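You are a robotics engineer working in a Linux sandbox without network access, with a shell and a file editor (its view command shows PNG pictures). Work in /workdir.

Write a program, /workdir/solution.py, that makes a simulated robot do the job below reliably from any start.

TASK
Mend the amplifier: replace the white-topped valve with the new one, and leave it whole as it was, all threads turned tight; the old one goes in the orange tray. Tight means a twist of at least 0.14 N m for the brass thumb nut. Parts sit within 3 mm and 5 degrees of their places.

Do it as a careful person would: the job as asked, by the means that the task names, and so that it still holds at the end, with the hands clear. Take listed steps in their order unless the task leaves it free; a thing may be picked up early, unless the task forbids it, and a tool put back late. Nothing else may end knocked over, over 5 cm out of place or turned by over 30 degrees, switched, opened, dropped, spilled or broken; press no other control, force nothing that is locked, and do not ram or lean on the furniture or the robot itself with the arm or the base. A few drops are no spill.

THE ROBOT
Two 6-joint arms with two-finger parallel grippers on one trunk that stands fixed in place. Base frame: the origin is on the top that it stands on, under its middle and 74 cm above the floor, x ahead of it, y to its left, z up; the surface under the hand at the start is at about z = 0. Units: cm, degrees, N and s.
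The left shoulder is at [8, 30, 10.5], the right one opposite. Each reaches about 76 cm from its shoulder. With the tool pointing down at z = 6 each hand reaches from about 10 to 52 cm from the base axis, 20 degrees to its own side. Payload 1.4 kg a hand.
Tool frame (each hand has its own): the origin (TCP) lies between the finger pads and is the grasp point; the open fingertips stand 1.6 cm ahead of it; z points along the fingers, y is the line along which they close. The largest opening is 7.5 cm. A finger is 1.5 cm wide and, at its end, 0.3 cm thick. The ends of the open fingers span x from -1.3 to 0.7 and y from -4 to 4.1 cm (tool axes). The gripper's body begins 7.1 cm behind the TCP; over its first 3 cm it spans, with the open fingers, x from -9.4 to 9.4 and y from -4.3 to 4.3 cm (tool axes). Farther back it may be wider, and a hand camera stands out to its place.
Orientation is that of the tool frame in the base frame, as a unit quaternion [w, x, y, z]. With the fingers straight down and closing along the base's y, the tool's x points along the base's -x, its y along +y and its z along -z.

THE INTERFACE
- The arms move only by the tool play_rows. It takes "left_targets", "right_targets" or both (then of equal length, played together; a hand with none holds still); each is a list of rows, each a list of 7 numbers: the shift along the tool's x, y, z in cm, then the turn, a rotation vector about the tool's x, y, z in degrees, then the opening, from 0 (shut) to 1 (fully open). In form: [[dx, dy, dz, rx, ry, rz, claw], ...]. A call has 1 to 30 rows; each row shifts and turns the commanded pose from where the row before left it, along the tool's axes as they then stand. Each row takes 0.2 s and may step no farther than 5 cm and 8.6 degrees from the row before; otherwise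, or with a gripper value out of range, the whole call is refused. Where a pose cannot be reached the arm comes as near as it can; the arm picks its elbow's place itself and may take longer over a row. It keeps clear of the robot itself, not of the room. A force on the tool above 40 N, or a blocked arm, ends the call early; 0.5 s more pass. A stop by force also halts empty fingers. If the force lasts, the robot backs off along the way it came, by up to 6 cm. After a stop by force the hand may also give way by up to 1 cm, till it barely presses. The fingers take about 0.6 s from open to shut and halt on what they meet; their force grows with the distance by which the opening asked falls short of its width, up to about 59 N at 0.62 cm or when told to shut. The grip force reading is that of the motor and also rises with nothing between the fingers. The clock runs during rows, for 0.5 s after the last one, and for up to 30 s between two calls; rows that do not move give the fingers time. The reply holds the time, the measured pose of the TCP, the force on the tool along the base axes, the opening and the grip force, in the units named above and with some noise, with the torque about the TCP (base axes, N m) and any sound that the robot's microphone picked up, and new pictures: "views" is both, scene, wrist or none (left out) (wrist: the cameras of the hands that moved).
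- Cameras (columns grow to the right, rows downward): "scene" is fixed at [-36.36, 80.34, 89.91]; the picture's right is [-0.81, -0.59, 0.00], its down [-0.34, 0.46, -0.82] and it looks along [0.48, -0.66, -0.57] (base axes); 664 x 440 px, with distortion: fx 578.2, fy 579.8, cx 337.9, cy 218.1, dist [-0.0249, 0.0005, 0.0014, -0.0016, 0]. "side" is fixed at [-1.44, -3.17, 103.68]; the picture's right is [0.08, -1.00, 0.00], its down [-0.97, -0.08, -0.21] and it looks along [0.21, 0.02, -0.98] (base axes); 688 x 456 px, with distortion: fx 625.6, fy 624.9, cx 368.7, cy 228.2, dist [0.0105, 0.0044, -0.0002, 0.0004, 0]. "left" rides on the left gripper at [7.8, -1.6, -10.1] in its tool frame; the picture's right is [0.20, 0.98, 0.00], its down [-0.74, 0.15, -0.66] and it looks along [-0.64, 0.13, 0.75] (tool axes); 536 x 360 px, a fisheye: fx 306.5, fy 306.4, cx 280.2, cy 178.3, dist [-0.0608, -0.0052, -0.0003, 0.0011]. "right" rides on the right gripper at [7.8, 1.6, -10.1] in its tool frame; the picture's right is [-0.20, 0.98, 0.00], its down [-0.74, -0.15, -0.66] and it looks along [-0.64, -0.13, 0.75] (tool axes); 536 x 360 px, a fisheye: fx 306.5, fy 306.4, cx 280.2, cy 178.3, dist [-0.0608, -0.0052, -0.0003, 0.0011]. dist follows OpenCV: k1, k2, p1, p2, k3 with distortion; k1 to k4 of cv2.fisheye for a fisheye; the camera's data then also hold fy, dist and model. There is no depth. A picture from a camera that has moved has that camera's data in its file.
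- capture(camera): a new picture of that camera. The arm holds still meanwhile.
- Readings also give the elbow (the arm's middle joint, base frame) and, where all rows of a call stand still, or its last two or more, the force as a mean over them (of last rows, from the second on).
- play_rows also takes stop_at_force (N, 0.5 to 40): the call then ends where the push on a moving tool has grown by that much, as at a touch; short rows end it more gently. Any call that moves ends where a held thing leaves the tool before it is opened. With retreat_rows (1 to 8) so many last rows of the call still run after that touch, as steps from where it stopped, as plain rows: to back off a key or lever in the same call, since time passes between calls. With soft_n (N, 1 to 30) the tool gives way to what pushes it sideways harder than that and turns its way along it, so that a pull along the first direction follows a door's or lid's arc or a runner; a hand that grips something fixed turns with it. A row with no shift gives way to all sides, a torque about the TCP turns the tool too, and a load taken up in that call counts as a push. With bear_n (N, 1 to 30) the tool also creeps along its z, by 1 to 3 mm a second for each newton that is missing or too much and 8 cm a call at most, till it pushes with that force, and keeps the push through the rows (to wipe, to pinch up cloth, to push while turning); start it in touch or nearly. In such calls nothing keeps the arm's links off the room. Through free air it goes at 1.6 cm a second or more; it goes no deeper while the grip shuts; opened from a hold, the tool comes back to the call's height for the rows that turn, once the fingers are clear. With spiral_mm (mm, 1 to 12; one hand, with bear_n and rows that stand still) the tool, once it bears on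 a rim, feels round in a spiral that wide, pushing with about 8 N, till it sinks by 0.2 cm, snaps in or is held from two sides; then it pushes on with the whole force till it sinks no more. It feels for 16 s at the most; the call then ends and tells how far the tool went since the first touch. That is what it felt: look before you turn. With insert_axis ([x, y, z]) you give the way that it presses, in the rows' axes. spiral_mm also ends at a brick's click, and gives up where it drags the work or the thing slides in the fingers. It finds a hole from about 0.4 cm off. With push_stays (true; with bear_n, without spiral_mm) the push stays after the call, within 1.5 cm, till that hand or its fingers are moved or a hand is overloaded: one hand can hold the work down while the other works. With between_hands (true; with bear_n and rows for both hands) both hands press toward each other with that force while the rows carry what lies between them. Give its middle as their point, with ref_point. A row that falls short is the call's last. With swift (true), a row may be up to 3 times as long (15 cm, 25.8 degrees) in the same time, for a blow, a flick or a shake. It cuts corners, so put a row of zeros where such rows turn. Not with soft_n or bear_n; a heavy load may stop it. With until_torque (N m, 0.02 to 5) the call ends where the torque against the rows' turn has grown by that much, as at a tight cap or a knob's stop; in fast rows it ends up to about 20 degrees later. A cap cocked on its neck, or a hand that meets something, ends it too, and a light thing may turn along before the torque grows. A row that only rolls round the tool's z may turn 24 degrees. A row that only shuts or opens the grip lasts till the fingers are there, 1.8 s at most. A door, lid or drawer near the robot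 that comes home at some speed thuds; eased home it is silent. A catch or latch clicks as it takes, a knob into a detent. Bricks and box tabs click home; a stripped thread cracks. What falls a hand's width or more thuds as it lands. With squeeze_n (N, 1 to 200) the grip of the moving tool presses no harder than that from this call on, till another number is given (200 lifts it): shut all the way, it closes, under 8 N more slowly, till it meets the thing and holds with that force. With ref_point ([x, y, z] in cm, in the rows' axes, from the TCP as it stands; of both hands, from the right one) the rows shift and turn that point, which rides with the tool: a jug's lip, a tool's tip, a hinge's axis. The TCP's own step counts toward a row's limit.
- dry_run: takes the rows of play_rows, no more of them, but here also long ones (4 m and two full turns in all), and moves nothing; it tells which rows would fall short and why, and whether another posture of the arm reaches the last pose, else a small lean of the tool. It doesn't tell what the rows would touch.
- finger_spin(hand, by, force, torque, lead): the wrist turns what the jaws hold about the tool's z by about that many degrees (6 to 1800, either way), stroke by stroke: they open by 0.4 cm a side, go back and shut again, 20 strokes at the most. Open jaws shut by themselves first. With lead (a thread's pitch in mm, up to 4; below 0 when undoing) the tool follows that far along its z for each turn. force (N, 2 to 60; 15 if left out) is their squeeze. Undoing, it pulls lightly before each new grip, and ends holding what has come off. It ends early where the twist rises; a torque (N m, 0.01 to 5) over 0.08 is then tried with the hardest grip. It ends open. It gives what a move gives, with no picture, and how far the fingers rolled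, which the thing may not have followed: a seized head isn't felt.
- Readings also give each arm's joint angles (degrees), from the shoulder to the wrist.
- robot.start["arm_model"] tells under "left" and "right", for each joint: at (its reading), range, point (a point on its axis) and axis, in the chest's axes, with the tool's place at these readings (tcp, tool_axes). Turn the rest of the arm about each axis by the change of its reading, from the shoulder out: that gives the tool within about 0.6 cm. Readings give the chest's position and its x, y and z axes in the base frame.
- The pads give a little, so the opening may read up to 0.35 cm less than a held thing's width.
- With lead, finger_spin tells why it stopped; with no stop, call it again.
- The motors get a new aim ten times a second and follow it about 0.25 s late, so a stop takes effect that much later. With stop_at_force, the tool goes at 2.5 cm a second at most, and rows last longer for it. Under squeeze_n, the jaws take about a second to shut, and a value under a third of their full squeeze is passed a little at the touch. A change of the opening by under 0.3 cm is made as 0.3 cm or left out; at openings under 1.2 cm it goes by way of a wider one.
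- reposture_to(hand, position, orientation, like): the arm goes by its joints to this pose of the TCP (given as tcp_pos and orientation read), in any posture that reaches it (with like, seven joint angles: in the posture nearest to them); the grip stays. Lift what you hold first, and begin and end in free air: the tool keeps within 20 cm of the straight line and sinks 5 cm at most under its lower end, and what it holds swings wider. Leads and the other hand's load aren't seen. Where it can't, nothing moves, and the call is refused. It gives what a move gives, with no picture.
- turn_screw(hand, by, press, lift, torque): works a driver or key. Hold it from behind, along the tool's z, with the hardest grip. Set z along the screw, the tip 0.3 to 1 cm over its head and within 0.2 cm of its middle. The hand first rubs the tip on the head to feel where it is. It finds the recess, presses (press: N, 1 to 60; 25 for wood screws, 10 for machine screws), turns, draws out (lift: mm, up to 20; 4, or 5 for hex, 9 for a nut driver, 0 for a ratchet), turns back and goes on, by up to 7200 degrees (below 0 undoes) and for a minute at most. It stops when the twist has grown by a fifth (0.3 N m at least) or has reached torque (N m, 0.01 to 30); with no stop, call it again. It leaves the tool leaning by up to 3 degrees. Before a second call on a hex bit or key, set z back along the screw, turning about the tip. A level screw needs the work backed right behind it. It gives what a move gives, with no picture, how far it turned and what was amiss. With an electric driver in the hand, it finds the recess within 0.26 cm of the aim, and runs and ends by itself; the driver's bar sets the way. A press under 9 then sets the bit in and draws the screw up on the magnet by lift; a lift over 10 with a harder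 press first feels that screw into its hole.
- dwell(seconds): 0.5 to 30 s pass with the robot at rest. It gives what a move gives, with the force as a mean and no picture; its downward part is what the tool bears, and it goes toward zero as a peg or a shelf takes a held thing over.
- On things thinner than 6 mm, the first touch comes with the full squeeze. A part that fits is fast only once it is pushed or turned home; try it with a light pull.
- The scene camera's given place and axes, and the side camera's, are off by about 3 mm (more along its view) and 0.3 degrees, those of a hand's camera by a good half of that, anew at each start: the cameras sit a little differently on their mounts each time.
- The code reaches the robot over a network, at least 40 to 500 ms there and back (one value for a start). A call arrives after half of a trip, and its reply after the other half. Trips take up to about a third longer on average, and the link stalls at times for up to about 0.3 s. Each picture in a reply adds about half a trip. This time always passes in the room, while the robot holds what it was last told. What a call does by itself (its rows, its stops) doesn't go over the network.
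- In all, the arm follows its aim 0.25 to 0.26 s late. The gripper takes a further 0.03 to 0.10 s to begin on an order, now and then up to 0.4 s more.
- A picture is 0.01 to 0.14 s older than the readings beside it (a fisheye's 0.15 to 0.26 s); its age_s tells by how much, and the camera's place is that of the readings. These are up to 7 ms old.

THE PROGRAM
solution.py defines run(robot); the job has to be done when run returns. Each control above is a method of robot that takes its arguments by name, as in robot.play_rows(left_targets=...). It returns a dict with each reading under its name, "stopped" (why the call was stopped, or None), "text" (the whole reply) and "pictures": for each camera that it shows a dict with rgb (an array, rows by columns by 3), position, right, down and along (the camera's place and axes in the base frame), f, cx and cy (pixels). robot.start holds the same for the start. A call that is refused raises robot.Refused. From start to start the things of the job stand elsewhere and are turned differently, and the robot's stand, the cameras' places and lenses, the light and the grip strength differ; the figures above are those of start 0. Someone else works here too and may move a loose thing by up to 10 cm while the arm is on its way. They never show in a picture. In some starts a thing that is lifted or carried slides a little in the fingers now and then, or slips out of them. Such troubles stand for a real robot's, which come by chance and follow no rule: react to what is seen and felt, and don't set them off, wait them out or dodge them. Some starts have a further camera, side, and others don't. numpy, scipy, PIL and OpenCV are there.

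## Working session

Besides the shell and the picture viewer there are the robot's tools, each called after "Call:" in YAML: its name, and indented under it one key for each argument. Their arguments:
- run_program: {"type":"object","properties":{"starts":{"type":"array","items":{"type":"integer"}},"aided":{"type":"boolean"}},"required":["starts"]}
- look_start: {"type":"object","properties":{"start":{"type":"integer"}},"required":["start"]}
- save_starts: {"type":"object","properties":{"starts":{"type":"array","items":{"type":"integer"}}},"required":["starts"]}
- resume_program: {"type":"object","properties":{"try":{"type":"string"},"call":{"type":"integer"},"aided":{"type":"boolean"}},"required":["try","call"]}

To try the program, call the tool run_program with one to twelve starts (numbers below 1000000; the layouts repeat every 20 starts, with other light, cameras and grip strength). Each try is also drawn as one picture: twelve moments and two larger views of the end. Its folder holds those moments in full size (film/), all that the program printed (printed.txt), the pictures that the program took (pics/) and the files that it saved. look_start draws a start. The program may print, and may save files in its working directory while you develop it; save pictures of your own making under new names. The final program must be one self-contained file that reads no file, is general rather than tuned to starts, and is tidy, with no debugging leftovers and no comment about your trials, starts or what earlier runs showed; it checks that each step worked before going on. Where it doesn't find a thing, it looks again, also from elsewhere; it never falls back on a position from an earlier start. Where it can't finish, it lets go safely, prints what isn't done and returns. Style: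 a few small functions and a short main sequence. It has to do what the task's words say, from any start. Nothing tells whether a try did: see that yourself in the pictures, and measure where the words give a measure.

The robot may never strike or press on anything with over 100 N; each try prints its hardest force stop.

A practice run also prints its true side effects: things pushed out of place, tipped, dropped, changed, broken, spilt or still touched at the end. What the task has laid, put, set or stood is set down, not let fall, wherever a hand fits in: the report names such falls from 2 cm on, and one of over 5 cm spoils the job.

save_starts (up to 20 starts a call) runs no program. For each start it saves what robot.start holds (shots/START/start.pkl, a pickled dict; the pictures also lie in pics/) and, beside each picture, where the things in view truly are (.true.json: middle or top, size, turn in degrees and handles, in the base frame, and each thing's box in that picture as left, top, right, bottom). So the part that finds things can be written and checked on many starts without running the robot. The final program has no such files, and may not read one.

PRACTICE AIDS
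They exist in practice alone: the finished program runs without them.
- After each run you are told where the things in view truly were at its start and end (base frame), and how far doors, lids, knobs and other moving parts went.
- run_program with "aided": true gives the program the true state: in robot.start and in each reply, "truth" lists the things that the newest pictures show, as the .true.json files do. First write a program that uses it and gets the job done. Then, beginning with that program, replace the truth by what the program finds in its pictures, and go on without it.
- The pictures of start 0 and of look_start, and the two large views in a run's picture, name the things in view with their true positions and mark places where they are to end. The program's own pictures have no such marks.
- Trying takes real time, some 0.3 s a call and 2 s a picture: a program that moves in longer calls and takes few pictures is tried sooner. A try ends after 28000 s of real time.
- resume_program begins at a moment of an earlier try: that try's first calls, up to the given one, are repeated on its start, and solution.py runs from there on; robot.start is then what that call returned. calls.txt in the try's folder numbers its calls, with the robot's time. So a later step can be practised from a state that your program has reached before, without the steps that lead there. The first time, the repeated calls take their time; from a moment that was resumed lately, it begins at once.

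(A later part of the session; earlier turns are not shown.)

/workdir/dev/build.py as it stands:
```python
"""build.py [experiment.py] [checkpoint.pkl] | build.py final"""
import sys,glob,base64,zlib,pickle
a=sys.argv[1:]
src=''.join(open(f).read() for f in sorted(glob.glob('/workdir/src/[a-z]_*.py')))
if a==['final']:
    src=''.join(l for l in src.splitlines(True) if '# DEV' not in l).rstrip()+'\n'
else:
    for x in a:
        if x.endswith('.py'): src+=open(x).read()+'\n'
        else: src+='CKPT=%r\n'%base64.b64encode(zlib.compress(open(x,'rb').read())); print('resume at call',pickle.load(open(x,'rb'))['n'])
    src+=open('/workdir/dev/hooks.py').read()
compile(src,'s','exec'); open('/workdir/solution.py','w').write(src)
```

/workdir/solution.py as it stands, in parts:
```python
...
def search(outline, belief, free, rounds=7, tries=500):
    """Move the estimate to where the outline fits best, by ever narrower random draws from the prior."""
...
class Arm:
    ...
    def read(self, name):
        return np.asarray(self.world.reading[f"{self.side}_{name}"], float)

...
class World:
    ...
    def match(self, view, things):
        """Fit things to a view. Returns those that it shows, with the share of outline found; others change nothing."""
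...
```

Call:
run_program:
  starts: [114,122,200,203,214,217,218,221,222,229,234,246]
  aided: true

```text
start 114: the program ran to its end; ended at 213 s after 75 calls; force stops 0; side effects: none; picture: runs/029_start114/film.png
truly, at the start (base frame, cm): valve amplifier middle [22.8, 5.2, 8.0], turned -95.0 degrees; valve guard middle [19.6, 5.5, 14.1], turned -95.0 degrees; valve middle [20.1, 10.5, 8.8], turned -95.0 degrees; valve middle [34.7, -11.1, 1.5], turned -150.0 degrees; valve middle [19.1, 0.6, 8.8], turned -95.0 degrees; brass thumb nut middle [20.5, 15.2, 15.5], turned -95.0 degrees; brass thumb nut middle [18.7, -4.1, 15.5], turned -95.0 degrees; white-topped valve middle [19.6, 5.5, 8.8], turned -95.0 degrees; orange tray top [25.5, 23.1, 0.4], turned 93.0 degrees; microphone grille middle [32.7, 42.0, 2.4], turned -90.0 degrees; valve holder middle [31.7, -17.0, 1.7], turned 90.0 degrees; orange tray middle [25.5, 23.1, 1.4], turned 93.0 degrees; orange rubber damper middle [24.7, 43.0, 0.4], turned -90.0 degrees; blue microphone sleeve middle [32.7, 50.0, 3.3], turned -90.0 degrees; yellow foam liner middle [24.7, 50.0, 1.5], turned -90.0 degrees; microphone capsule middle [17.7, 43.0, 1.1], turned -90.0 degrees
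truly, at the end (base frame, cm): valve amplifier middle [22.8, 5.2, 8.0], turned -95.0 degrees; valve guard middle [19.6, 5.5, 14.1], turned -95.0 degrees; valve middle [20.1, 10.5, 8.8], turned -95.0 degrees; valve middle [34.7, -11.1, 1.5], turned -150.0 degrees; valve middle [19.1, 0.6, 8.8], turned -95.0 degrees; brass thumb nut middle [20.5, 15.2, 15.5], turned -95.0 degrees; brass thumb nut middle [18.7, -4.1, 15.5], turned -95.0 degrees; white-topped valve middle [19.6, 5.5, 8.8], turned -95.0 degrees; orange tray top [25.5, 23.1, 0.4], turned 93.0 degrees; valve holder middle [31.7, -17.0, 1.7], turned 90.0 degrees; orange tray middle [25.5, 23.1, 1.4], turned 93.0 degrees; microphone grille middle [32.7, 42.0, 2.4], turned -90.0 degrees; orange rubber damper middle [24.7, 43.0, 0.4], turned -90.0 degrees; amplifier leaflet middle [51.5, -0.3, 13.3], turned -92.0 degrees; valve amplifier volume knob middle [14.2, -2.8, 2.7], turned to 0.0 degrees (shut -135.0, open 135.0); microphone capsule middle [17.7, 43.0, 1.1], turned -90.0 degrees
truly, parts that move: valve amplifier volume knob turns from -135 (shut) to 135 (open) degrees: 0 at the start, 0 to 0 on the way, 0 at the end
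blind False guard [19.42  5.65 14.1 ] new [ 34.01 -11.08   1.46] tray [25.07 23.3   1.4 ]
The amplifier is not mended; stopped at test end.

start 122: the program ran to its end; ended at 181 s after 64 calls; force stops 0; side effects: none; picture: runs/029_start122/film.png
truly, at the start (base frame, cm): valve amplifier middle [17.2, -5.6, 8.0], turned -83.0 degrees; valve guard middle [14.1, -6.0, 14.1], turned -83.0 degrees; valve middle [13.4, -1.1, 8.8], turned -83.0 degrees; valve middle [36.3, -20.0, 1.5], turned -23.0 degrees; valve middle [14.7, -11.0, 8.8], turned -83.0 degrees; brass thumb nut middle [12.9, 3.6, 15.5], turned -83.0 degrees; brass thumb nut middle [15.2, -15.7, 15.5], turned -83.0 degrees; white-topped valve middle [14.1, -6.0, 8.8], turned -83.0 degrees; orange tray top [30.6, 15.8, 0.4], turned -148.0 degrees; microphone grille middle [32.7, 42.0, 2.4], turned -90.0 degrees; valve holder middle [31.7, -17.0, 1.7], turned 90.0 degrees; orange tray middle [30.6, 15.8, 1.4], turned -148.0 degrees; orange rubber damper middle [24.7, 43.0, 0.4], turned -90.0 degrees; blue microphone sleeve middle [32.7, 50.0, 3.3], turned -90.0 degrees; yellow foam liner middle [24.7, 50.0, 1.5], turned -90.0 degrees; microphone capsule middle [17.7, 43.0, 1.1], turned -90.0 degrees
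truly, at the end (base frame, cm): valve amplifier middle [17.2, -5.6, 8.0], turned -83.0 degrees; valve guard middle [14.1, -6.0, 14.1], turned -83.0 degrees; valve middle [13.4, -1.1, 8.8], turned -83.0 degrees; valve middle [36.3, -20.0, 1.5], turned -23.0 degrees; valve middle [14.7, -11.0, 8.8], turned -83.0 degrees; brass thumb nut middle [12.9, 3.6, 15.5], turned -83.0 degrees; brass thumb nut middle [15.2, -15.7, 15.5], turned -83.0 degrees; white-topped valve middle [14.1, -6.0, 8.8], turned -83.0 degrees; orange tray top [30.6, 15.8, 0.4], turned -148.0 degrees; valve holder middle [31.7, -17.0, 1.7], turned 90.0 degrees; orange tray middle [30.6, 15.8, 1.4], turned -148.0 degrees; microphone grille middle [32.7, 42.0, 2.4], turned -90.0 degrees; valve amplifier volume knob middle [10.6, -15.3, 2.7], turned to 0.0 degrees (shut -135.0, open 135.0); amplifier leaflet middle [53.0, -3.8, 13.3], turned -90.0 degrees; orange rubber damper middle [24.7, 43.0, 0.4], turned -90.0 degrees; microphone capsule middle [17.7, 43.0, 1.1], turned -90.0 degrees
truly, parts that move: valve amplifier volume knob turns from -135 (shut) to 135 (open) degrees: 0 at the start, 0 to 0 on the way, 0 at the end
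blind False guard [14.63 -5.82 14.1 ] new [ 37.01 -19.97   1.46] tray [30.92 16.18  1.4 ]
The amplifier is not mended; stopped at test end.

start 200: the program ran to its end; ended at 192 s after 81 calls; force stops 0; side effects: none; picture: runs/029_start200/film.png
truly, at the start (base frame, cm): valve amplifier middle [23.2, -0.9, 8.0], turned -94.0 degrees; valve guard middle [20.0, -0.7, 14.1], turned -94.0 degrees; valve middle [20.4, 4.3, 8.8], turned -94.0 degrees; valve middle [19.4, -23.1, 1.5], turned -98.0 degrees; valve middle [19.6, -5.7, 8.8], turned -94.0 degrees; brass thumb nut middle [20.7, 9.0, 15.5], turned -94.0 degrees; brass thumb nut middle [19.2, -10.3, 15.5], turned -94.0 degrees; white-topped valve middle [20.0, -0.7, 8.8], turned -94.0 degrees; orange tray top [32.7, 20.0, 0.4], turned -90.0 degrees; microphone grille middle [32.7, 37.0, 2.4], turned -90.0 degrees; valve holder middle [31.7, -22.0, 1.7], turned 90.0 degrees; orange tray middle [32.7, 20.0, 1.4], turned -90.0 degrees; blue microphone sleeve middle [32.7, 45.0, 3.3], turned -90.0 degrees; orange rubber damper middle [24.7, 38.0, 0.4], turned -90.0 degrees; yellow foam liner middle [24.7, 45.0, 1.5], turned -90.0 degrees; microphone capsule middle [17.7, 38.0, 1.1], turned -90.0 degrees
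truly, at the end (base frame, cm): valve amplifier middle [23.2, -0.9, 8.0], turned -94.0 degrees; valve guard middle [20.0, -0.7, 14.1], turned -94.0 degrees; valve middle [20.4, 4.3, 8.8], turned -94.0 degrees; valve middle [19.4, -23.1, 1.5], turned -98.0 degrees; valve middle [19.6, -5.7, 8.8], turned -94.0 degrees; brass thumb nut middle [20.7, 9.0, 15.5], turned -94.0 degrees; brass thumb nut middle [19.2, -10.3, 15.5], turned -94.0 degrees; white-topped valve middle [20.0, -0.7, 8.8], turned -94.0 degrees; orange tray top [32.7, 20.0, 0.4], turned -90.0 degrees; orange tray middle [32.7, 20.0, 1.4], turned -90.0 degrees; valve holder middle [31.7, -22.0, 1.7], turned 90.0 degrees; microphone grille middle [32.7, 37.0, 2.4], turned -90.0 degrees; orange rubber damper middle [24.7, 38.0, 0.4], turned -90.0 degrees; blue microphone sleeve middle [32.7, 45.0, 3.3], turned -90.0 degrees; microphone capsule middle [17.7, 38.0, 1.1], turned -90.0 degrees; valve amplifier volume knob middle [14.8, -9.1, 2.7], turned to 0.0 degrees (shut -135.0, open 135.0)
truly, parts that move: valve amplifier volume knob turns from -135 (shut) to 135 (open) degrees: 0 at the start, 0 to 0 on the way, 0 at the end
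blind True guard [20.48 -0.65 14.1 ] new [ 20.11 -23.22   1.46] tray [32.94 20.13  1.4 ]
The amplifier is not mended; stopped at test end.

start 203: the program ran to its end; ended at 199 s after 73 calls; force stops 0; side effects: none; picture: runs/029_start203/film.png
truly, at the start (base frame, cm): valve amplifier middle [16.2, 5.1, 8.0], turned -80.0 degrees; valve guard middle [13.1, 4.5, 14.1], turned -80.0 degrees; valve middle [12.2, 9.4, 8.8], turned -80.0 degrees; valve middle [23.8, -12.4, 1.5], turned -99.0 degrees; valve middle [14.0, -0.4, 8.8], turned -80.0 degrees; brass thumb nut middle [11.3, 14.0, 15.5], turned -80.0 degrees; brass thumb nut middle [14.8, -5.1, 15.5], turned -80.0 degrees; white-topped valve middle [13.1, 4.5, 8.8], turned -80.0 degrees; orange tray top [32.7, 20.0, 0.4], turned -90.0 degrees; microphone grille middle [32.7, 37.0, 2.4], turned -90.0 degrees; valve holder middle [31.7, -22.0, 1.7], turned 90.0 degrees; orange tray middle [32.7, 20.0, 1.4], turned -90.0 degrees; blue microphone sleeve middle [32.7, 45.0, 3.3], turned -90.0 degrees; orange rubber damper middle [24.7, 38.0, 0.4], turned -90.0 degrees; yellow foam liner middle [24.7, 45.0, 1.5], turned -90.0 degrees; microphone capsule middle [17.7, 38.0, 1.1], turned -90.0 degrees
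truly, at the end (base frame, cm): valve amplifier middle [16.2, 5.1, 8.0], turned -80.0 degrees; valve guard middle [13.1, 4.5, 14.1], turned -80.0 degrees; valve middle [12.2, 9.4, 8.8], turned -80.0 degrees; valve middle [23.8, -12.4, 1.5], turned -99.0 degrees; valve middle [14.0, -0.4, 8.8], turned -80.0 degrees; brass thumb nut middle [11.3, 14.0, 15.5], turned -80.0 degrees; brass thumb nut middle [14.8, -5.1, 15.5], turned -80.0 degrees; white-topped valve middle [13.1, 4.5, 8.8], turned -80.0 degrees; orange tray top [32.7, 20.0, 0.4], turned -90.0 degrees; valve holder middle [31.7, -22.0, 1.7], turned 90.0 degrees; orange tray middle [32.7, 20.0, 1.4], turned -90.0 degrees; microphone grille middle [32.7, 37.0, 2.4], turned -90.0 degrees; orange rubber damper middle [24.7, 38.0, 0.4], turned -90.0 degrees; blue microphone sleeve middle [32.7, 45.0, 3.3], turned -90.0 degrees; microphone capsule middle [17.7, 38.0, 1.1], turned -90.0 degrees; amplifier leaflet middle [51.5, -2.0, 13.3], turned -90.0 degrees
truly, parts that move: valve amplifier volume knob turns from -135 (shut) to 135 (open) degrees: 0 at the start, 0 to 0 on the way, 0 at the end
blind True guard [13.64  4.44 14.1 ] new [ 24.28 -12.61   1.46] tray [33.   20.14  1.4 ]
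The amplifier is not mended; stopped at test end.

start 214: the program ran to its end; ended at 163 s after 60 calls; force stops 0; side effects: none; picture: runs/029_start214/film.png
truly, at the start (base frame, cm): valve amplifier middle [22.8, 5.2, 8.0], turned -95.0 degrees; valve guard middle [19.6, 5.5, 14.1], turned -95.0 degrees; valve middle [20.1, 10.5, 8.8], turned -95.0 degrees; valve middle [34.7, -11.1, 1.5], turned -150.0 degrees; valve middle [19.1, 0.6, 8.8], turned -95.0 degrees; brass thumb nut middle [20.5, 15.2, 15.5], turned -95.0 degrees; brass thumb nut middle [18.7, -4.1, 15.5], turned -95.0 degrees; white-topped valve middle [19.6, 5.5, 8.8], turned -95.0 degrees; orange tray top [25.5, 23.1, 0.4], turned 93.0 degrees; microphone grille middle [32.7, 42.0, 2.4], turned -90.0 degrees; valve holder middle [31.7, -17.0, 1.7], turned 90.0 degrees; orange tray middle [25.5, 23.1, 1.4], turned 93.0 degrees; orange rubber damper middle [24.7, 43.0, 0.4], turned -90.0 degrees; blue microphone sleeve middle [32.7, 50.0, 3.3], turned -90.0 degrees; yellow foam liner middle [24.7, 50.0, 1.5], turned -90.0 degrees; microphone capsule middle [17.7, 43.0, 1.1], turned -90.0 degrees
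truly, at the end (base frame, cm): valve amplifier middle [22.8, 5.2, 8.0], turned -95.0 degrees; valve guard middle [19.6, 5.5, 14.1], turned -95.0 degrees; valve middle [20.1, 10.5, 8.8], turned -95.0 degrees; valve middle [34.7, -11.1, 1.5], turned -150.0 degrees; valve middle [19.1, 0.6, 8.8], turned -95.0 degrees; brass thumb nut middle [20.5, 15.2, 15.5], turned -95.0 degrees; brass thumb nut middle [18.7, -4.1, 15.5], turned -95.0 degrees; white-topped valve middle [19.6, 5.5, 8.8], turned -95.0 degrees; orange tray top [25.5, 23.1, 0.4], turned 93.0 degrees; valve holder middle [31.7, -17.0, 1.7], turned 90.0 degrees; orange tray middle [25.5, 23.1, 1.4], turned 93.0 degrees; microphone grille middle [32.7, 42.0, 2.4], turned -90.0 degrees; orange rubber damper middle [24.7, 43.0, 0.4], turned -90.0 degrees; amplifier leaflet middle [51.5, -0.3, 13.3], turned -92.0 degrees; microphone capsule middle [17.7, 43.0, 1.1], turned -90.0 degrees; valve amplifier volume knob middle [14.2, -2.8, 2.7], turned to 0.0 degrees (shut -135.0, open 135.0)
truly, parts that move: valve amplifier volume knob turns from -135 (shut) to 135 (open) degrees: 0 at the start, 0 to 0 on the way, 0 at the end
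blind False guard [19.59  5.8  14.11] new [ 34.61 -10.81   1.46] tray [25.31 23.42  1.4 ]
The amplifier is not mended; stopped at test end.

start 217: the program ran to its end; ended at 315 s after 121 calls; force stops 0; side effects: none; picture: runs/029_start217/film.png
truly, at the start (base frame, cm): valve amplifier middle [27.7, -1.1, 8.0], turned -96.0 degrees; valve guard middle [24.5, -0.7, 14.1], turned -96.0 degrees; valve middle [25.0, 4.3, 8.8], turned -96.0 degrees; valve middle [42.7, -1.8, 1.5], turned -23.0 degrees; valve middle [23.9, -5.7, 8.8], turned -96.0 degrees; brass thumb nut middle [25.5, 8.9, 15.5], turned -96.0 degrees; brass thumb nut middle [23.4, -10.4, 15.5], turned -96.0 degrees; white-topped valve middle [24.5, -0.7, 8.8], turned -96.0 degrees; orange tray top [44.0, 20.0, 0.4], turned 177.0 degrees; orange tray middle [44.0, 20.0, 1.4], turned 177.0 degrees; microphone grille middle [42.7, 47.0, 2.4], turned -90.0 degrees; valve holder middle [41.7, -12.0, 1.7], turned 90.0 degrees; orange rubber damper middle [34.7, 48.0, 0.4], turned -90.0 degrees; microphone capsule middle [27.7, 48.0, 1.1], turned -90.0 degrees; green circuit board middle [29.0, -52.0, 2.9], turned -90.0 degrees; blue microphone sleeve middle [42.7, 55.0, 3.3], turned -90.0 degrees
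truly, at the end (base frame, cm): valve amplifier middle [27.7, -1.1, 8.0], turned -96.0 degrees; valve guard middle [24.5, -0.7, 14.1], turned -96.0 degrees; valve middle [25.0, 4.3, 8.8], turned -96.0 degrees; valve middle [42.7, -1.8, 1.5], turned -23.0 degrees; valve middle [23.9, -5.7, 8.8], turned -96.0 degrees; brass thumb nut middle [25.5, 8.9, 15.5], turned -96.0 degrees; brass thumb nut middle [23.4, -10.4, 15.5], turned -96.0 degrees; white-topped valve middle [24.5, -0.7, 8.8], turned -96.0 degrees; orange tray top [44.0, 20.0, 0.4], turned 177.0 degrees; valve amplifier volume knob middle [19.0, -9.0, 2.7], turned to 0.0 degrees (shut -135.0, open 135.0); orange tray middle [44.0, 20.0, 1.4], turned 177.0 degrees; valve holder middle [41.7, -12.0, 1.7], turned 90.0 degrees; microphone capsule middle [27.7, 48.0, 1.1], turned -90.0 degrees; microphone grille middle [42.7, 47.0, 2.4], turned -90.0 degrees; orange rubber damper middle [34.7, 48.0, 0.4], turned -90.0 degrees; yellow drum pad middle [14.0, -45.0, 0.8], turned -87.0 degrees
truly, parts that move: valve amplifier volume knob turns from -135 (shut) to 135 (open) degrees: 0 at the start, 0 to 0 on the way, 0 at the end
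blind True guard [24.66 -0.77 14.1 ] new [42.71 -1.82  1.46] tray [44.22 20.21  1.4 ]
The amplifier is not mended; stopped at test end.

start 218: the program ran to its end; ended at 279 s after 91 calls; force stops 0; side effects: none; picture: runs/029_start218/film.png
truly, at the start (base frame, cm): valve amplifier middle [26.6, 0.5, 8.0], turned -63.0 degrees; valve guard middle [23.8, -1.0, 14.1], turned -63.0 degrees; valve middle [21.5, 3.5, 8.8], turned -63.0 degrees; valve middle [44.7, -1.7, 1.5], turned -40.0 degrees; valve middle [26.1, -5.4, 8.8], turned -63.0 degrees; brass thumb nut middle [19.4, 7.7, 15.5], turned -63.0 degrees; brass thumb nut middle [28.2, -9.6, 15.5], turned -63.0 degrees; white-topped valve middle [23.8, -1.0, 8.8], turned -63.0 degrees; orange tray top [42.7, 20.0, 0.4], turned -90.0 degrees; microphone grille middle [42.7, 37.0, 2.4], turned -90.0 degrees; valve holder middle [41.7, -22.0, 1.7], turned 90.0 degrees; orange tray middle [42.7, 20.0, 1.4], turned -90.0 degrees; orange rubber damper middle [34.7, 38.0, 0.4], turned -90.0 degrees; blue microphone sleeve middle [42.7, 45.0, 3.3], turned -90.0 degrees; microphone capsule middle [27.7, 38.0, 1.1], turned -90.0 degrees; yellow foam liner middle [34.7, 45.0, 1.5], turned -90.0 degrees
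truly, at the end (base frame, cm): valve amplifier middle [26.6, 0.5, 8.0], turned -63.0 degrees; valve guard middle [23.8, -1.0, 14.1], turned -63.0 degrees; valve middle [21.5, 3.5, 8.8], turned -63.0 degrees; valve middle [44.7, -1.7, 1.5], turned -40.0 degrees; valve middle [26.1, -5.4, 8.8], turned -63.0 degrees; brass thumb nut middle [19.4, 7.7, 15.5], turned -63.0 degrees; brass thumb nut middle [28.2, -9.6, 15.5], turned -63.0 degrees; white-topped valve middle [23.8, -1.0, 8.8], turned -63.0 degrees; orange tray top [42.7, 20.0, 0.4], turned -90.0 degrees; valve holder middle [41.7, -22.0, 1.7], turned 90.0 degrees; orange tray middle [42.7, 20.0, 1.4], turned -90.0 degrees; microphone capsule middle [27.7, 38.0, 1.1], turned -90.0 degrees; microphone grille middle [42.7, 37.0, 2.4], turned -90.0 degrees; orange rubber damper middle [34.7, 38.0, 0.4], turned -90.0 degrees; yellow foam liner middle [34.7, 45.0, 1.5], turned -90.0 degrees; stand stem middle [27.7, 45.0, 2.4], turned -90.0 degrees
truly, parts that move: valve amplifier volume knob turns from -135 (shut) to 135 (open) degrees: 0 at the start, 0 to 0 on the way, 0 at the end
blind True guard [23.47 -0.9  14.1 ] new [44.31 -1.66  1.46] tray [42.47 20.31  1.4 ]
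The amplifier is not mended; stopped at test end.

start 221: the program ran to its end; ended at 163 s after 72 calls; force stops 0; side effects: none; picture: runs/029_start221/film.png
truly, at the start (base frame, cm): valve amplifier middle [22.0, 4.4, 8.0], turned -64.0 degrees; valve guard middle [19.1, 3.0, 14.1], turned -64.0 degrees; valve middle [16.9, 7.4, 8.8], turned -64.0 degrees; valve middle [19.9, -16.8, 1.5], turned -17.0 degrees; valve middle [21.3, -1.5, 8.8], turned -64.0 degrees; brass thumb nut middle [14.8, 11.6, 15.5], turned -64.0 degrees; brass thumb nut middle [23.4, -5.7, 15.5], turned -64.0 degrees; white-topped valve middle [19.1, 3.0, 8.8], turned -64.0 degrees; orange tray top [37.7, 25.0, 0.4], turned -90.0 degrees; orange tray middle [37.7, 25.0, 1.4], turned -90.0 degrees; microphone grille middle [37.7, 42.0, 2.4], turned -90.0 degrees; valve holder middle [36.7, -17.0, 1.7], turned 90.0 degrees; orange rubber damper middle [29.7, 43.0, 0.4], turned -90.0 degrees; blue microphone sleeve middle [37.7, 50.0, 3.3], turned -90.0 degrees; amplifier leaflet middle [56.7, 12.5, 13.3], turned -93.0 degrees; microphone capsule middle [22.7, 43.0, 1.1], turned -90.0 degrees
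truly, at the end (base frame, cm): valve amplifier middle [22.0, 4.4, 8.0], turned -64.0 degrees; valve guard middle [19.1, 3.0, 14.1], turned -64.0 degrees; valve middle [16.9, 7.4, 8.8], turned -64.0 degrees; valve middle [19.9, -16.8, 1.5], turned -17.0 degrees; valve middle [21.3, -1.5, 8.8], turned -64.0 degrees; brass thumb nut middle [14.8, 11.6, 15.5], turned -64.0 degrees; brass thumb nut middle [23.4, -5.7, 15.5], turned -64.0 degrees; white-topped valve middle [19.1, 3.0, 8.8], turned -64.0 degrees; orange tray top [37.7, 25.0, 0.4], turned -90.0 degrees; valve holder middle [36.7, -17.0, 1.7], turned 90.0 degrees; orange tray middle [37.7, 25.0, 1.4], turned -90.0 degrees; valve amplifier volume knob middle [19.0, -6.9, 2.7], turned to 0.0 degrees (shut -135.0, open 135.0); microphone grille middle [37.7, 42.0, 2.4], turned -90.0 degrees; amplifier leaflet middle [56.7, 12.5, 13.3], turned -93.0 degrees; orange rubber damper middle [29.7, 43.0, 0.4], turned -90.0 degrees; microphone capsule middle [22.7, 43.0, 1.1], turned -90.0 degrees
truly, parts that move: valve amplifier volume knob turns from -135 (shut) to 135 (open) degrees: 0 at the start, 0 to 0 on the way, 0 at the end
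blind True guard [19.37  3.19 14.1 ] new [ 20.05 -16.67   1.46] tray [37.96 25.4   1.4 ]
The amplifier is not mended; stopped at test end.

start 222: the program ran to its end; ended at 156 s after 58 calls; force stops 0; side effects: none; picture: runs/029_start222/film.png
truly, at the start (base frame, cm): valve amplifier middle [17.2, -5.6, 8.0], turned -83.0 degrees; valve guard middle [14.1, -6.0, 14.1], turned -83.0 degrees; valve middle [13.4, -1.1, 8.8], turned -83.0 degrees; valve middle [36.3, -20.0, 1.5], turned -23.0 degrees; valve middle [14.7, -11.0, 8.8], turned -83.0 degrees; brass thumb nut middle [12.9, 3.6, 15.5], turned -83.0 degrees; brass thumb nut middle [15.2, -15.7, 15.5], turned -83.0 degrees; white-topped valve middle [14.1, -6.0, 8.8], turned -83.0 degrees; orange tray top [30.6, 15.8, 0.4], turned -148.0 degrees; microphone grille middle [32.7, 42.0, 2.4], turned -90.0 degrees; valve holder middle [31.7, -17.0, 1.7], turned 90.0 degrees; orange tray middle [30.6, 15.8, 1.4], turned -148.0 degrees; orange rubber damper middle [24.7, 43.0, 0.4], turned -90.0 degrees; blue microphone sleeve middle [32.7, 50.0, 3.3], turned -90.0 degrees; yellow foam liner middle [24.7, 50.0, 1.5], turned -90.0 degrees; microphone capsule middle [17.7, 43.0, 1.1], turned -90.0 degrees
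truly, at the end (base frame, cm): valve amplifier middle [17.2, -5.6, 8.0], turned -83.0 degrees; valve guard middle [14.1, -6.0, 14.1], turned -83.0 degrees; valve middle [13.4, -1.1, 8.8], turned -83.0 degrees; valve middle [36.3, -20.0, 1.5], turned -23.0 degrees; valve middle [14.7, -11.0, 8.8], turned -83.0 degrees; brass thumb nut middle [12.9, 3.6, 15.5], turned -83.0 degrees; brass thumb nut middle [15.2, -15.7, 15.5], turned -83.0 degrees; white-topped valve middle [14.1, -6.0, 8.8], turned -83.0 degrees; orange tray top [30.6, 15.8, 0.4], turned -148.0 degrees; valve holder middle [31.7, -17.0, 1.7], turned 90.0 degrees; orange tray middle [30.6, 15.8, 1.4], turned -148.0 degrees; microphone grille middle [32.7, 42.0, 2.4], turned -90.0 degrees; valve amplifier volume knob middle [10.6, -15.3, 2.7], turned to 0.0 degrees (shut -135.0, open 135.0); amplifier leaflet middle [53.0, -3.8, 13.3], turned -90.0 degrees; orange rubber damper middle [24.7, 43.0, 0.4], turned -90.0 degrees; microphone capsule middle [17.7, 43.0, 1.1], turned -90.0 degrees
truly, parts that move: valve amplifier volume knob turns from -135 (shut) to 135 (open) degrees: 0 at the start, 0 to 0 on the way, 0 at the end
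blind False guard [14.63 -5.81 14.1 ] new [ 37.04 -19.84   1.46] tray [30.93 16.15  1.4 ]
The amplifier is not mended; stopped at test end.

start 229: the program ran to its end; ended at 195 s after 80 calls; force stops 0; side effects: none; picture: runs/029_start229/film.png
truly, at the start (base frame, cm): valve amplifier middle [17.6, 6.2, 8.0], turned -76.0 degrees; valve guard middle [14.5, 5.5, 14.1], turned -76.0 degrees; valve middle [13.2, 10.3, 8.8], turned -76.0 degrees; valve middle [27.0, -11.9, 1.5], turned -112.0 degrees; valve middle [15.7, 0.6, 8.8], turned -76.0 degrees; brass thumb nut middle [12.0, 14.8, 15.5], turned -76.0 degrees; brass thumb nut middle [16.9, -3.9, 15.5], turned -76.0 degrees; white-topped valve middle [14.5, 5.4, 8.8], turned -76.0 degrees; orange tray top [27.7, 25.0, 0.4], turned -90.0 degrees; valve holder middle [26.7, -17.0, 1.7], turned 90.0 degrees; orange tray middle [27.7, 25.0, 1.4], turned -90.0 degrees; microphone grille middle [27.7, 42.0, 2.4], turned -90.0 degrees; blue microphone sleeve middle [27.7, 50.0, 3.3], turned -90.0 degrees; orange rubber damper middle [19.7, 43.0, 0.4], turned -90.0 degrees; amplifier leaflet middle [44.6, -4.3, 13.3], turned -90.0 degrees; yellow foam liner middle [19.7, 50.0, 1.5], turned -90.0 degrees
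truly, at the end (base frame, cm): valve amplifier middle [17.6, 6.2, 8.0], turned -76.0 degrees; valve guard middle [14.5, 5.5, 14.1], turned -76.0 degrees; valve middle [13.2, 10.3, 8.8], turned -76.0 degrees; valve middle [27.0, -11.9, 1.5], turned -112.0 degrees; valve middle [15.7, 0.6, 8.8], turned -76.0 degrees; brass thumb nut middle [12.0, 14.8, 15.5], turned -76.0 degrees; brass thumb nut middle [16.9, -3.9, 15.5], turned -76.0 degrees; white-topped valve middle [14.5, 5.4, 8.8], turned -76.0 degrees; orange tray top [27.7, 25.0, 0.4], turned -90.0 degrees; orange tray middle [27.7, 25.0, 1.4], turned -90.0 degrees; valve holder middle [26.7, -17.0, 1.7], turned 90.0 degrees; amplifier leaflet middle [44.6, -4.3, 13.3], turned -90.0 degrees; microphone grille middle [27.7, 42.0, 2.4], turned -90.0 degrees; orange rubber damper middle [19.7, 43.0, 0.4], turned -90.0 degrees; blue microphone sleeve middle [27.7, 50.0, 3.3], turned -90.0 degrees; valve amplifier volume knob middle [12.3, -4.2, 2.7], turned to 0.0 degrees (shut -135.0, open 135.0)
truly, parts that move: valve amplifier volume knob turns from -135 (shut) to 135 (open) degrees: 0 at the start, 0 to 0 on the way, 0 at the end
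blind True guard [14.81  5.83 14.1 ] new [ 27.5  -11.48   1.46] tray [27.76 25.55  1.4 ]
The amplifier is not mended; stopped at test end.

start 234: the program ran to its end; ended at 161 s after 58 calls; force stops 0; side effects: none; picture: runs/029_start234/film.png
truly, at the start (base frame, cm): valve amplifier middle [22.8, 5.2, 8.0], turned -95.0 degrees; valve guard middle [19.6, 5.5, 14.1], turned -95.0 degrees; valve middle [20.1, 10.5, 8.8], turned -95.0 degrees; valve middle [34.7, -11.1, 1.5], turned -150.0 degrees; valve middle [19.1, 0.6, 8.8], turned -95.0 degrees; brass thumb nut middle [20.5, 15.2, 15.5], turned -95.0 degrees; brass thumb nut middle [18.7, -4.1, 15.5], turned -95.0 degrees; white-topped valve middle [19.6, 5.5, 8.8], turned -95.0 degrees; orange tray top [25.5, 23.1, 0.4], turned 93.0 degrees; microphone grille middle [32.7, 42.0, 2.4], turned -90.0 degrees; valve holder middle [31.7, -17.0, 1.7], turned 90.0 degrees; orange tray middle [25.5, 23.1, 1.4], turned 93.0 degrees; orange rubber damper middle [24.7, 43.0, 0.4], turned -90.0 degrees; blue microphone sleeve middle [32.7, 50.0, 3.3], turned -90.0 degrees; yellow foam liner middle [24.7, 50.0, 1.5], turned -90.0 degrees; amplifier leaflet middle [51.5, -0.3, 13.3], turned -92.0 degrees
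truly, at the end (base frame, cm): valve amplifier middle [22.8, 5.2, 8.0], turned -95.0 degrees; valve guard middle [19.6, 5.5, 14.1], turned -95.0 degrees; valve middle [20.1, 10.5, 8.8], turned -95.0 degrees; valve middle [34.7, -11.1, 1.5], turned -150.0 degrees; valve middle [19.1, 0.6, 8.8], turned -95.0 degrees; brass thumb nut middle [20.5, 15.2, 15.5], turned -95.0 degrees; brass thumb nut middle [18.7, -4.1, 15.5], turned -95.0 degrees; white-topped valve middle [19.6, 5.5, 8.8], turned -95.0 degrees; orange tray top [25.5, 23.1, 0.4], turned 93.0 degrees; valve holder middle [31.7, -17.0, 1.7], turned 90.0 degrees; orange tray middle [25.5, 23.1, 1.4], turned 93.0 degrees; microphone grille middle [32.7, 42.0, 2.4], turned -90.0 degrees; orange rubber damper middle [24.7, 43.0, 0.4], turned -90.0 degrees; amplifier leaflet middle [51.5, -0.3, 13.3], turned -92.0 degrees; microphone capsule middle [17.7, 43.0, 1.1], turned -90.0 degrees; valve amplifier volume knob middle [14.2, -2.8, 2.7], turned to 0.0 degrees (shut -135.0, open 135.0)
truly, parts that move: valve amplifier volume knob turns from -135 (shut) to 135 (open) degrees: 0 at the start, 0 to 0 on the way, 0 at the end
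blind False guard [19.35  5.2  14.1 ] new [ 34.39 -11.37   1.46] tray [25.26 22.81  1.4 ]
The amplifier is not mended; stopped at test end.

start 246: the program ran to its end; ended at 180 s after 73 calls; force stops 0; side effects: none; picture: runs/029_start246/film.png
truly, at the start (base frame, cm): valve amplifier middle [17.9, 3.6, 8.0], turned -85.0 degrees; valve guard middle [14.8, 3.4, 14.1], turned -85.0 degrees; valve middle [14.4, 8.4, 8.8], turned -85.0 degrees; valve middle [31.2, 3.3, 1.5], turned 176.0 degrees; valve middle [15.2, -1.6, 8.8], turned -85.0 degrees; brass thumb nut middle [14.0, 13.1, 15.5], turned -85.0 degrees; brass thumb nut middle [15.5, -6.3, 15.5], turned -85.0 degrees; white-topped valve middle [14.8, 3.4, 8.8], turned -85.0 degrees; orange tray top [27.7, 25.0, 0.4], turned -90.0 degrees; orange tray middle [27.7, 25.0, 1.4], turned -90.0 degrees; microphone grille middle [27.7, 42.0, 2.4], turned -90.0 degrees; valve holder middle [26.7, -17.0, 1.7], turned 90.0 degrees; blue microphone sleeve middle [27.7, 50.0, 3.3], turned -90.0 degrees; orange rubber damper middle [19.7, 43.0, 0.4], turned -90.0 degrees; amplifier leaflet middle [47.8, -0.9, 13.3], turned -88.0 degrees; yellow foam liner middle [19.7, 50.0, 1.5], turned -90.0 degrees
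truly, at the end (base frame, cm): valve amplifier middle [17.9, 3.6, 8.0], turned -85.0 degrees; valve guard middle [14.8, 3.4, 14.1], turned -85.0 degrees; valve middle [14.4, 8.4, 8.8], turned -85.0 degrees; valve middle [31.2, 3.3, 1.5], turned 176.0 degrees; valve middle [15.2, -1.6, 8.8], turned -85.0 degrees; brass thumb nut middle [14.0, 13.1, 15.5], turned -85.0 degrees; brass thumb nut middle [15.5, -6.3, 15.5], turned -85.0 degrees; white-topped valve middle [14.8, 3.4, 8.8], turned -85.0 degrees; orange tray top [27.7, 25.0, 0.4], turned -90.0 degrees; orange tray middle [27.7, 25.0, 1.4], turned -90.0 degrees; valve holder middle [26.7, -17.0, 1.7], turned 90.0 degrees; microphone grille middle [27.7, 42.0, 2.4], turned -90.0 degrees; amplifier leaflet middle [47.8, -0.9, 13.3], turned -88.0 degrees; orange rubber damper middle [19.7, 43.0, 0.4], turned -90.0 degrees; blue microphone sleeve middle [27.7, 50.0, 3.3], turned -90.0 degrees; valve amplifier volume knob middle [10.9, -5.7, 2.7], turned to 0.0 degrees (shut -135.0, open 135.0)
truly, parts that move: valve amplifier volume knob turns from -135 (shut) to 135 (open) degrees: 0 at the start, 0 to 0 on the way, 0 at the end
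blind True guard [14.6   3.15 14.11] new [30.98  3.19  1.46] tray [27.4  25.03  1.4 ]
The amplifier is not mended; stopped at test end.
```

```bash
cd /workdir
python3 - <<'E'
import glob,re,numpy as np
out=[]
for f in sorted(glob.glob('/workdir/runs/028_*/log.txt')):
    for l in open(f):
        if 'twists' in l:
            t=np.array(re.findall(r'-?\d+\.\d*(?:e-?\d+)?',l),float)
            if t[-4:].mean()>=.168: out.append('%s n%d %s'%(f[23:26],len(t),' '.join('%.2f'%x for x in t[-5:])))
print('\n'.join(out))
E
cd dev; python3 build.py final; python3 - <<'E'
import ast,collections,re
s=open('/workdir/solution.py').read(); t=ast.parse(s)
words=collections.Counter(re.findall(r'[A-Za-z_]\w*',re.sub(r'""".*?"""','',s,flags=re.S)))
for n in ast.walk(t):
    if isinstance(n,(ast.FunctionDef,ast.ClassDef)):
        if words[n.name]<2: print('unused',n.name)
    if isinstance(n,ast.FunctionDef):
        loads={x.id for x in ast.walk(n) if isinstance(x,ast.Name) and isinstance(x.ctx,ast.Load)}
        st={x.id for x in ast.walk(n) if isinstance(x,ast.Name) and isinstance(x.ctx,ast.Store)}|{a.arg for a in n.args.args}
        if st-loads-{'_','self'}: print('unused var',n.name,st-loads-{'_','self'})
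        if n.end_lineno-n.lineno>28: print('long',n.name,n.end_lineno-n.lineno)
for n in t.body:
    if isinstance(n,ast.Assign):
        for x in ast.walk(n.targets[0]):
            if isinstance(x,ast.Name) and words[x.id]<2: print('unused const',x.id)
    if isinstance(n,(ast.Import,ast.ImportFrom)):
        for a in n.names:
            if words[a.asname or a.name]<2: print('unused import',a.name)
L=s.splitlines(); print(len(L),'lines; >130:',sum(len(l)>130 for l in L),'>120:',sum(len(l)>120 for l in L),'max',max(map(len,L)))
for i,l in enumerate(L):
    if re.match(r'(def|class|@)',l) and not (L[i-1]=='' and (L[i-2]=='' or L[i-2].startswith('# ---')) or L[i-1].startswith('@')): print('spacing',i,l)
    if i>2 and l==''==L[i-1]==L[i-2]: print('3 blanks',i)
print([l for l in L if re.search(r'\bP\(|NCALL|traceback|\.say|\.note|\.trace|open\(|truth',l)])
E
```

```text
112 n5 0.19 0.08 0.08 0.22 0.31
112 n9 0.06 0.13 0.13 0.26 0.24
113 n5 0.08 0.11 0.18 0.24 0.23
113 n4 0.24 0.22 0.36 0.37
114 n4 0.19 0.20 0.26 0.42
114 n5 0.11 0.11 0.27 0.17 0.20
115 n13 0.09 0.11 0.17 0.23 0.26
115 n7 0.10 0.16 0.22 0.20 0.25
116 n5 0.14 0.16 0.19 0.19 0.17
116 n9 0.09 0.15 0.13 0.28 0.20
117 n8 0.06 0.11 0.18 0.17 0.22
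117 n6 0.12 0.12 0.14 0.19 0.25
118 n8 0.09 0.15 0.17 0.19 0.30
118 n4 0.15 0.20 0.26 0.23
119 n5 0.11 0.21 0.12 0.20 0.22
119 n6 0.11 0.08 0.14 0.17 0.31
120 n10 0.09 0.14 0.25 0.16 0.24
120 n4 0.13 0.23 0.39 0.28
121 n6 0.03 0.12 0.20 0.23 0.19
121 n4 0.15 0.21 0.20 0.21
122 n8 0.08 0.11 0.20 0.18 0.25
122 n4 0.00 0.22 0.26 0.33
123 n8 0.08 0.13 0.07 0.32 0.22
123 n4 0.13 0.18 0.18 0.19
unused var steep {'goals'}
long route 38
long __init__ 29
unused var liking {'grips'}
unused var liking {'grips'}
1888 lines; >130: 17 >120: 51 max 152
[]
```

```bash
cd /workdir; grep -il "crack" runs/02*/log.txt | head; grep -ih "sound\|heard" runs/02[68]*/log.txt | sed 's/.*\[//' | cut -c1-60 | sed 's/[0-9.]\+/N/g' | sort | uniq -c | sort -rn | head -8; awk 'length>130 && !/# DEV/ {print FILENAME":"FNR": "$0}' src/*.py; sed -n 66,76p solution.py
```

```text
     24 'heard: pop']
     23 'heard: snap']
      1 'heard: thud', 'stopped in row N (left hand): the held thing
      1 'heard: snap', 'stopped in row N (right hand): the force on 
src/b_shapes.py:98:     return solids + [Solid(rod(0.335, z, z + 0.01, x, y, 10), colour, hard=False) for x, y in holes for z, colour in ((0, "hole"), (-0.21, "table"))]
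src/c_vision.py:262:     return [(found[outline.owner == k].sum() / max(1, n), n) for k, n in enumerate(np.bincount(outline.owner, minlength=len(things)))]
src/f_colour.py:94:     brightness = np.array([sample(view.tones, view.pixels(apply(C, lathe([ring]))))[:, 0] for ring in ((0.18, end), (0.4, end), (0.7, NUT_HEIGHT / 2))])
src/g_world.py:38:         self.amplifier = self.add("amplifier", amplifier_solids(), rests=[turned(a) @ pose((0, -3.2, 0)) for a in (0, -25, 25, 180)])
src/g_world.py:41:         along = np.vstack([grips_at((x, 0, abs(tilt) / 100 - 0.7), (0, 180), [tilt]) for x in (0, -6, 6) for tilt in range(-30, 31, 5)])
src/g_world.py:53:         valve = dict(rests=[turned(a) @ lying(1.47, 5.2) for a in (0, 180)], width=2.9, squeeze=25, lift=3.6, ends=[UP * 0], keyed=True,
src/g_world.py:99:         """The share of its outline that a thing has to show: less if the fingers feel it, more for the guard's rows of like holes."""
src/h_find.py:53:     """Fit a thing and what rides on it from a rough pose to views, each with its scene. Returns a score, the pose and the doubt."""
src/h_find.py:76:     parts = [Thing(part.name, part.solids, twin.belief, local=part.relative(), parent=twin) for part in world.things if part.parent is thing]
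src/h_find.py:78:         trials += [(0, raised(T, 1) @ pose(r=tilt), ASKEW) for T in poses[:2] for tilt in itertools.product((-20, 0, 20), (-6, 6), [0])]
src/h_find.py:100:     """Take close looks at the likely places of a thing until it is found. One that was handled may also lie askew or on its seat."""
src/h_find.py:108:         close = (look_at(world, apply(poses[0], thing.corners().mean(0)), 19 + norm(np.ptp(thing.corners(), axis=0)) / 2, way) for way in directions)
src/i_handle.py:75:             margin = min(giver.margin(first[k] @ [pose(), pose(UP * -4)], width, [thing], taker.limbs(taker.solve(second[k, 0]))).min(),
src/i_handle.py:77:             plans.append((pairs[i, j] + comfort(margin - 1.5) - first[k, 2, 3] / 50, giver, firsts[a[i]], meetings[k], grips[b[j]]))
src/i_handle.py:162:     scores = [comfort(arm.margin(paths, 0, [thing]).min(1)) + 5 * np.minimum(arm.margin(paths[:, 1], 0), 0.4) for arm in world.arms]
src/i_handle.py:179:         score, arm, grip, goal = max((plan_direct(arm, thing, goals, grips, liking) for arm in world.arms), key=lambda plan: plan[0])
src/i_handle.py:238:         room = np.minimum(room_round(world, thing, places), 7) + np.minimum(world.distance(spots + UP * 24), 19) + np.minimum(spots[..., 0], 25) / 2
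def turned(angle):
    return pose(r=UP * angle)


def angle_about(axis, a, b):
    return np.degrees(np.arctan2(np.cross(a, b) @ axis, np.sum(a * b, -1) - (a @ axis) * (b @ axis)))


def between(A, B, step=0.5, turn=3.0):
    """Poses on the straight way from A (left out) to B."""
    shift, spin = B[:3, 3] - A[:3, 3], rotvec(inv(A) @ B)
```

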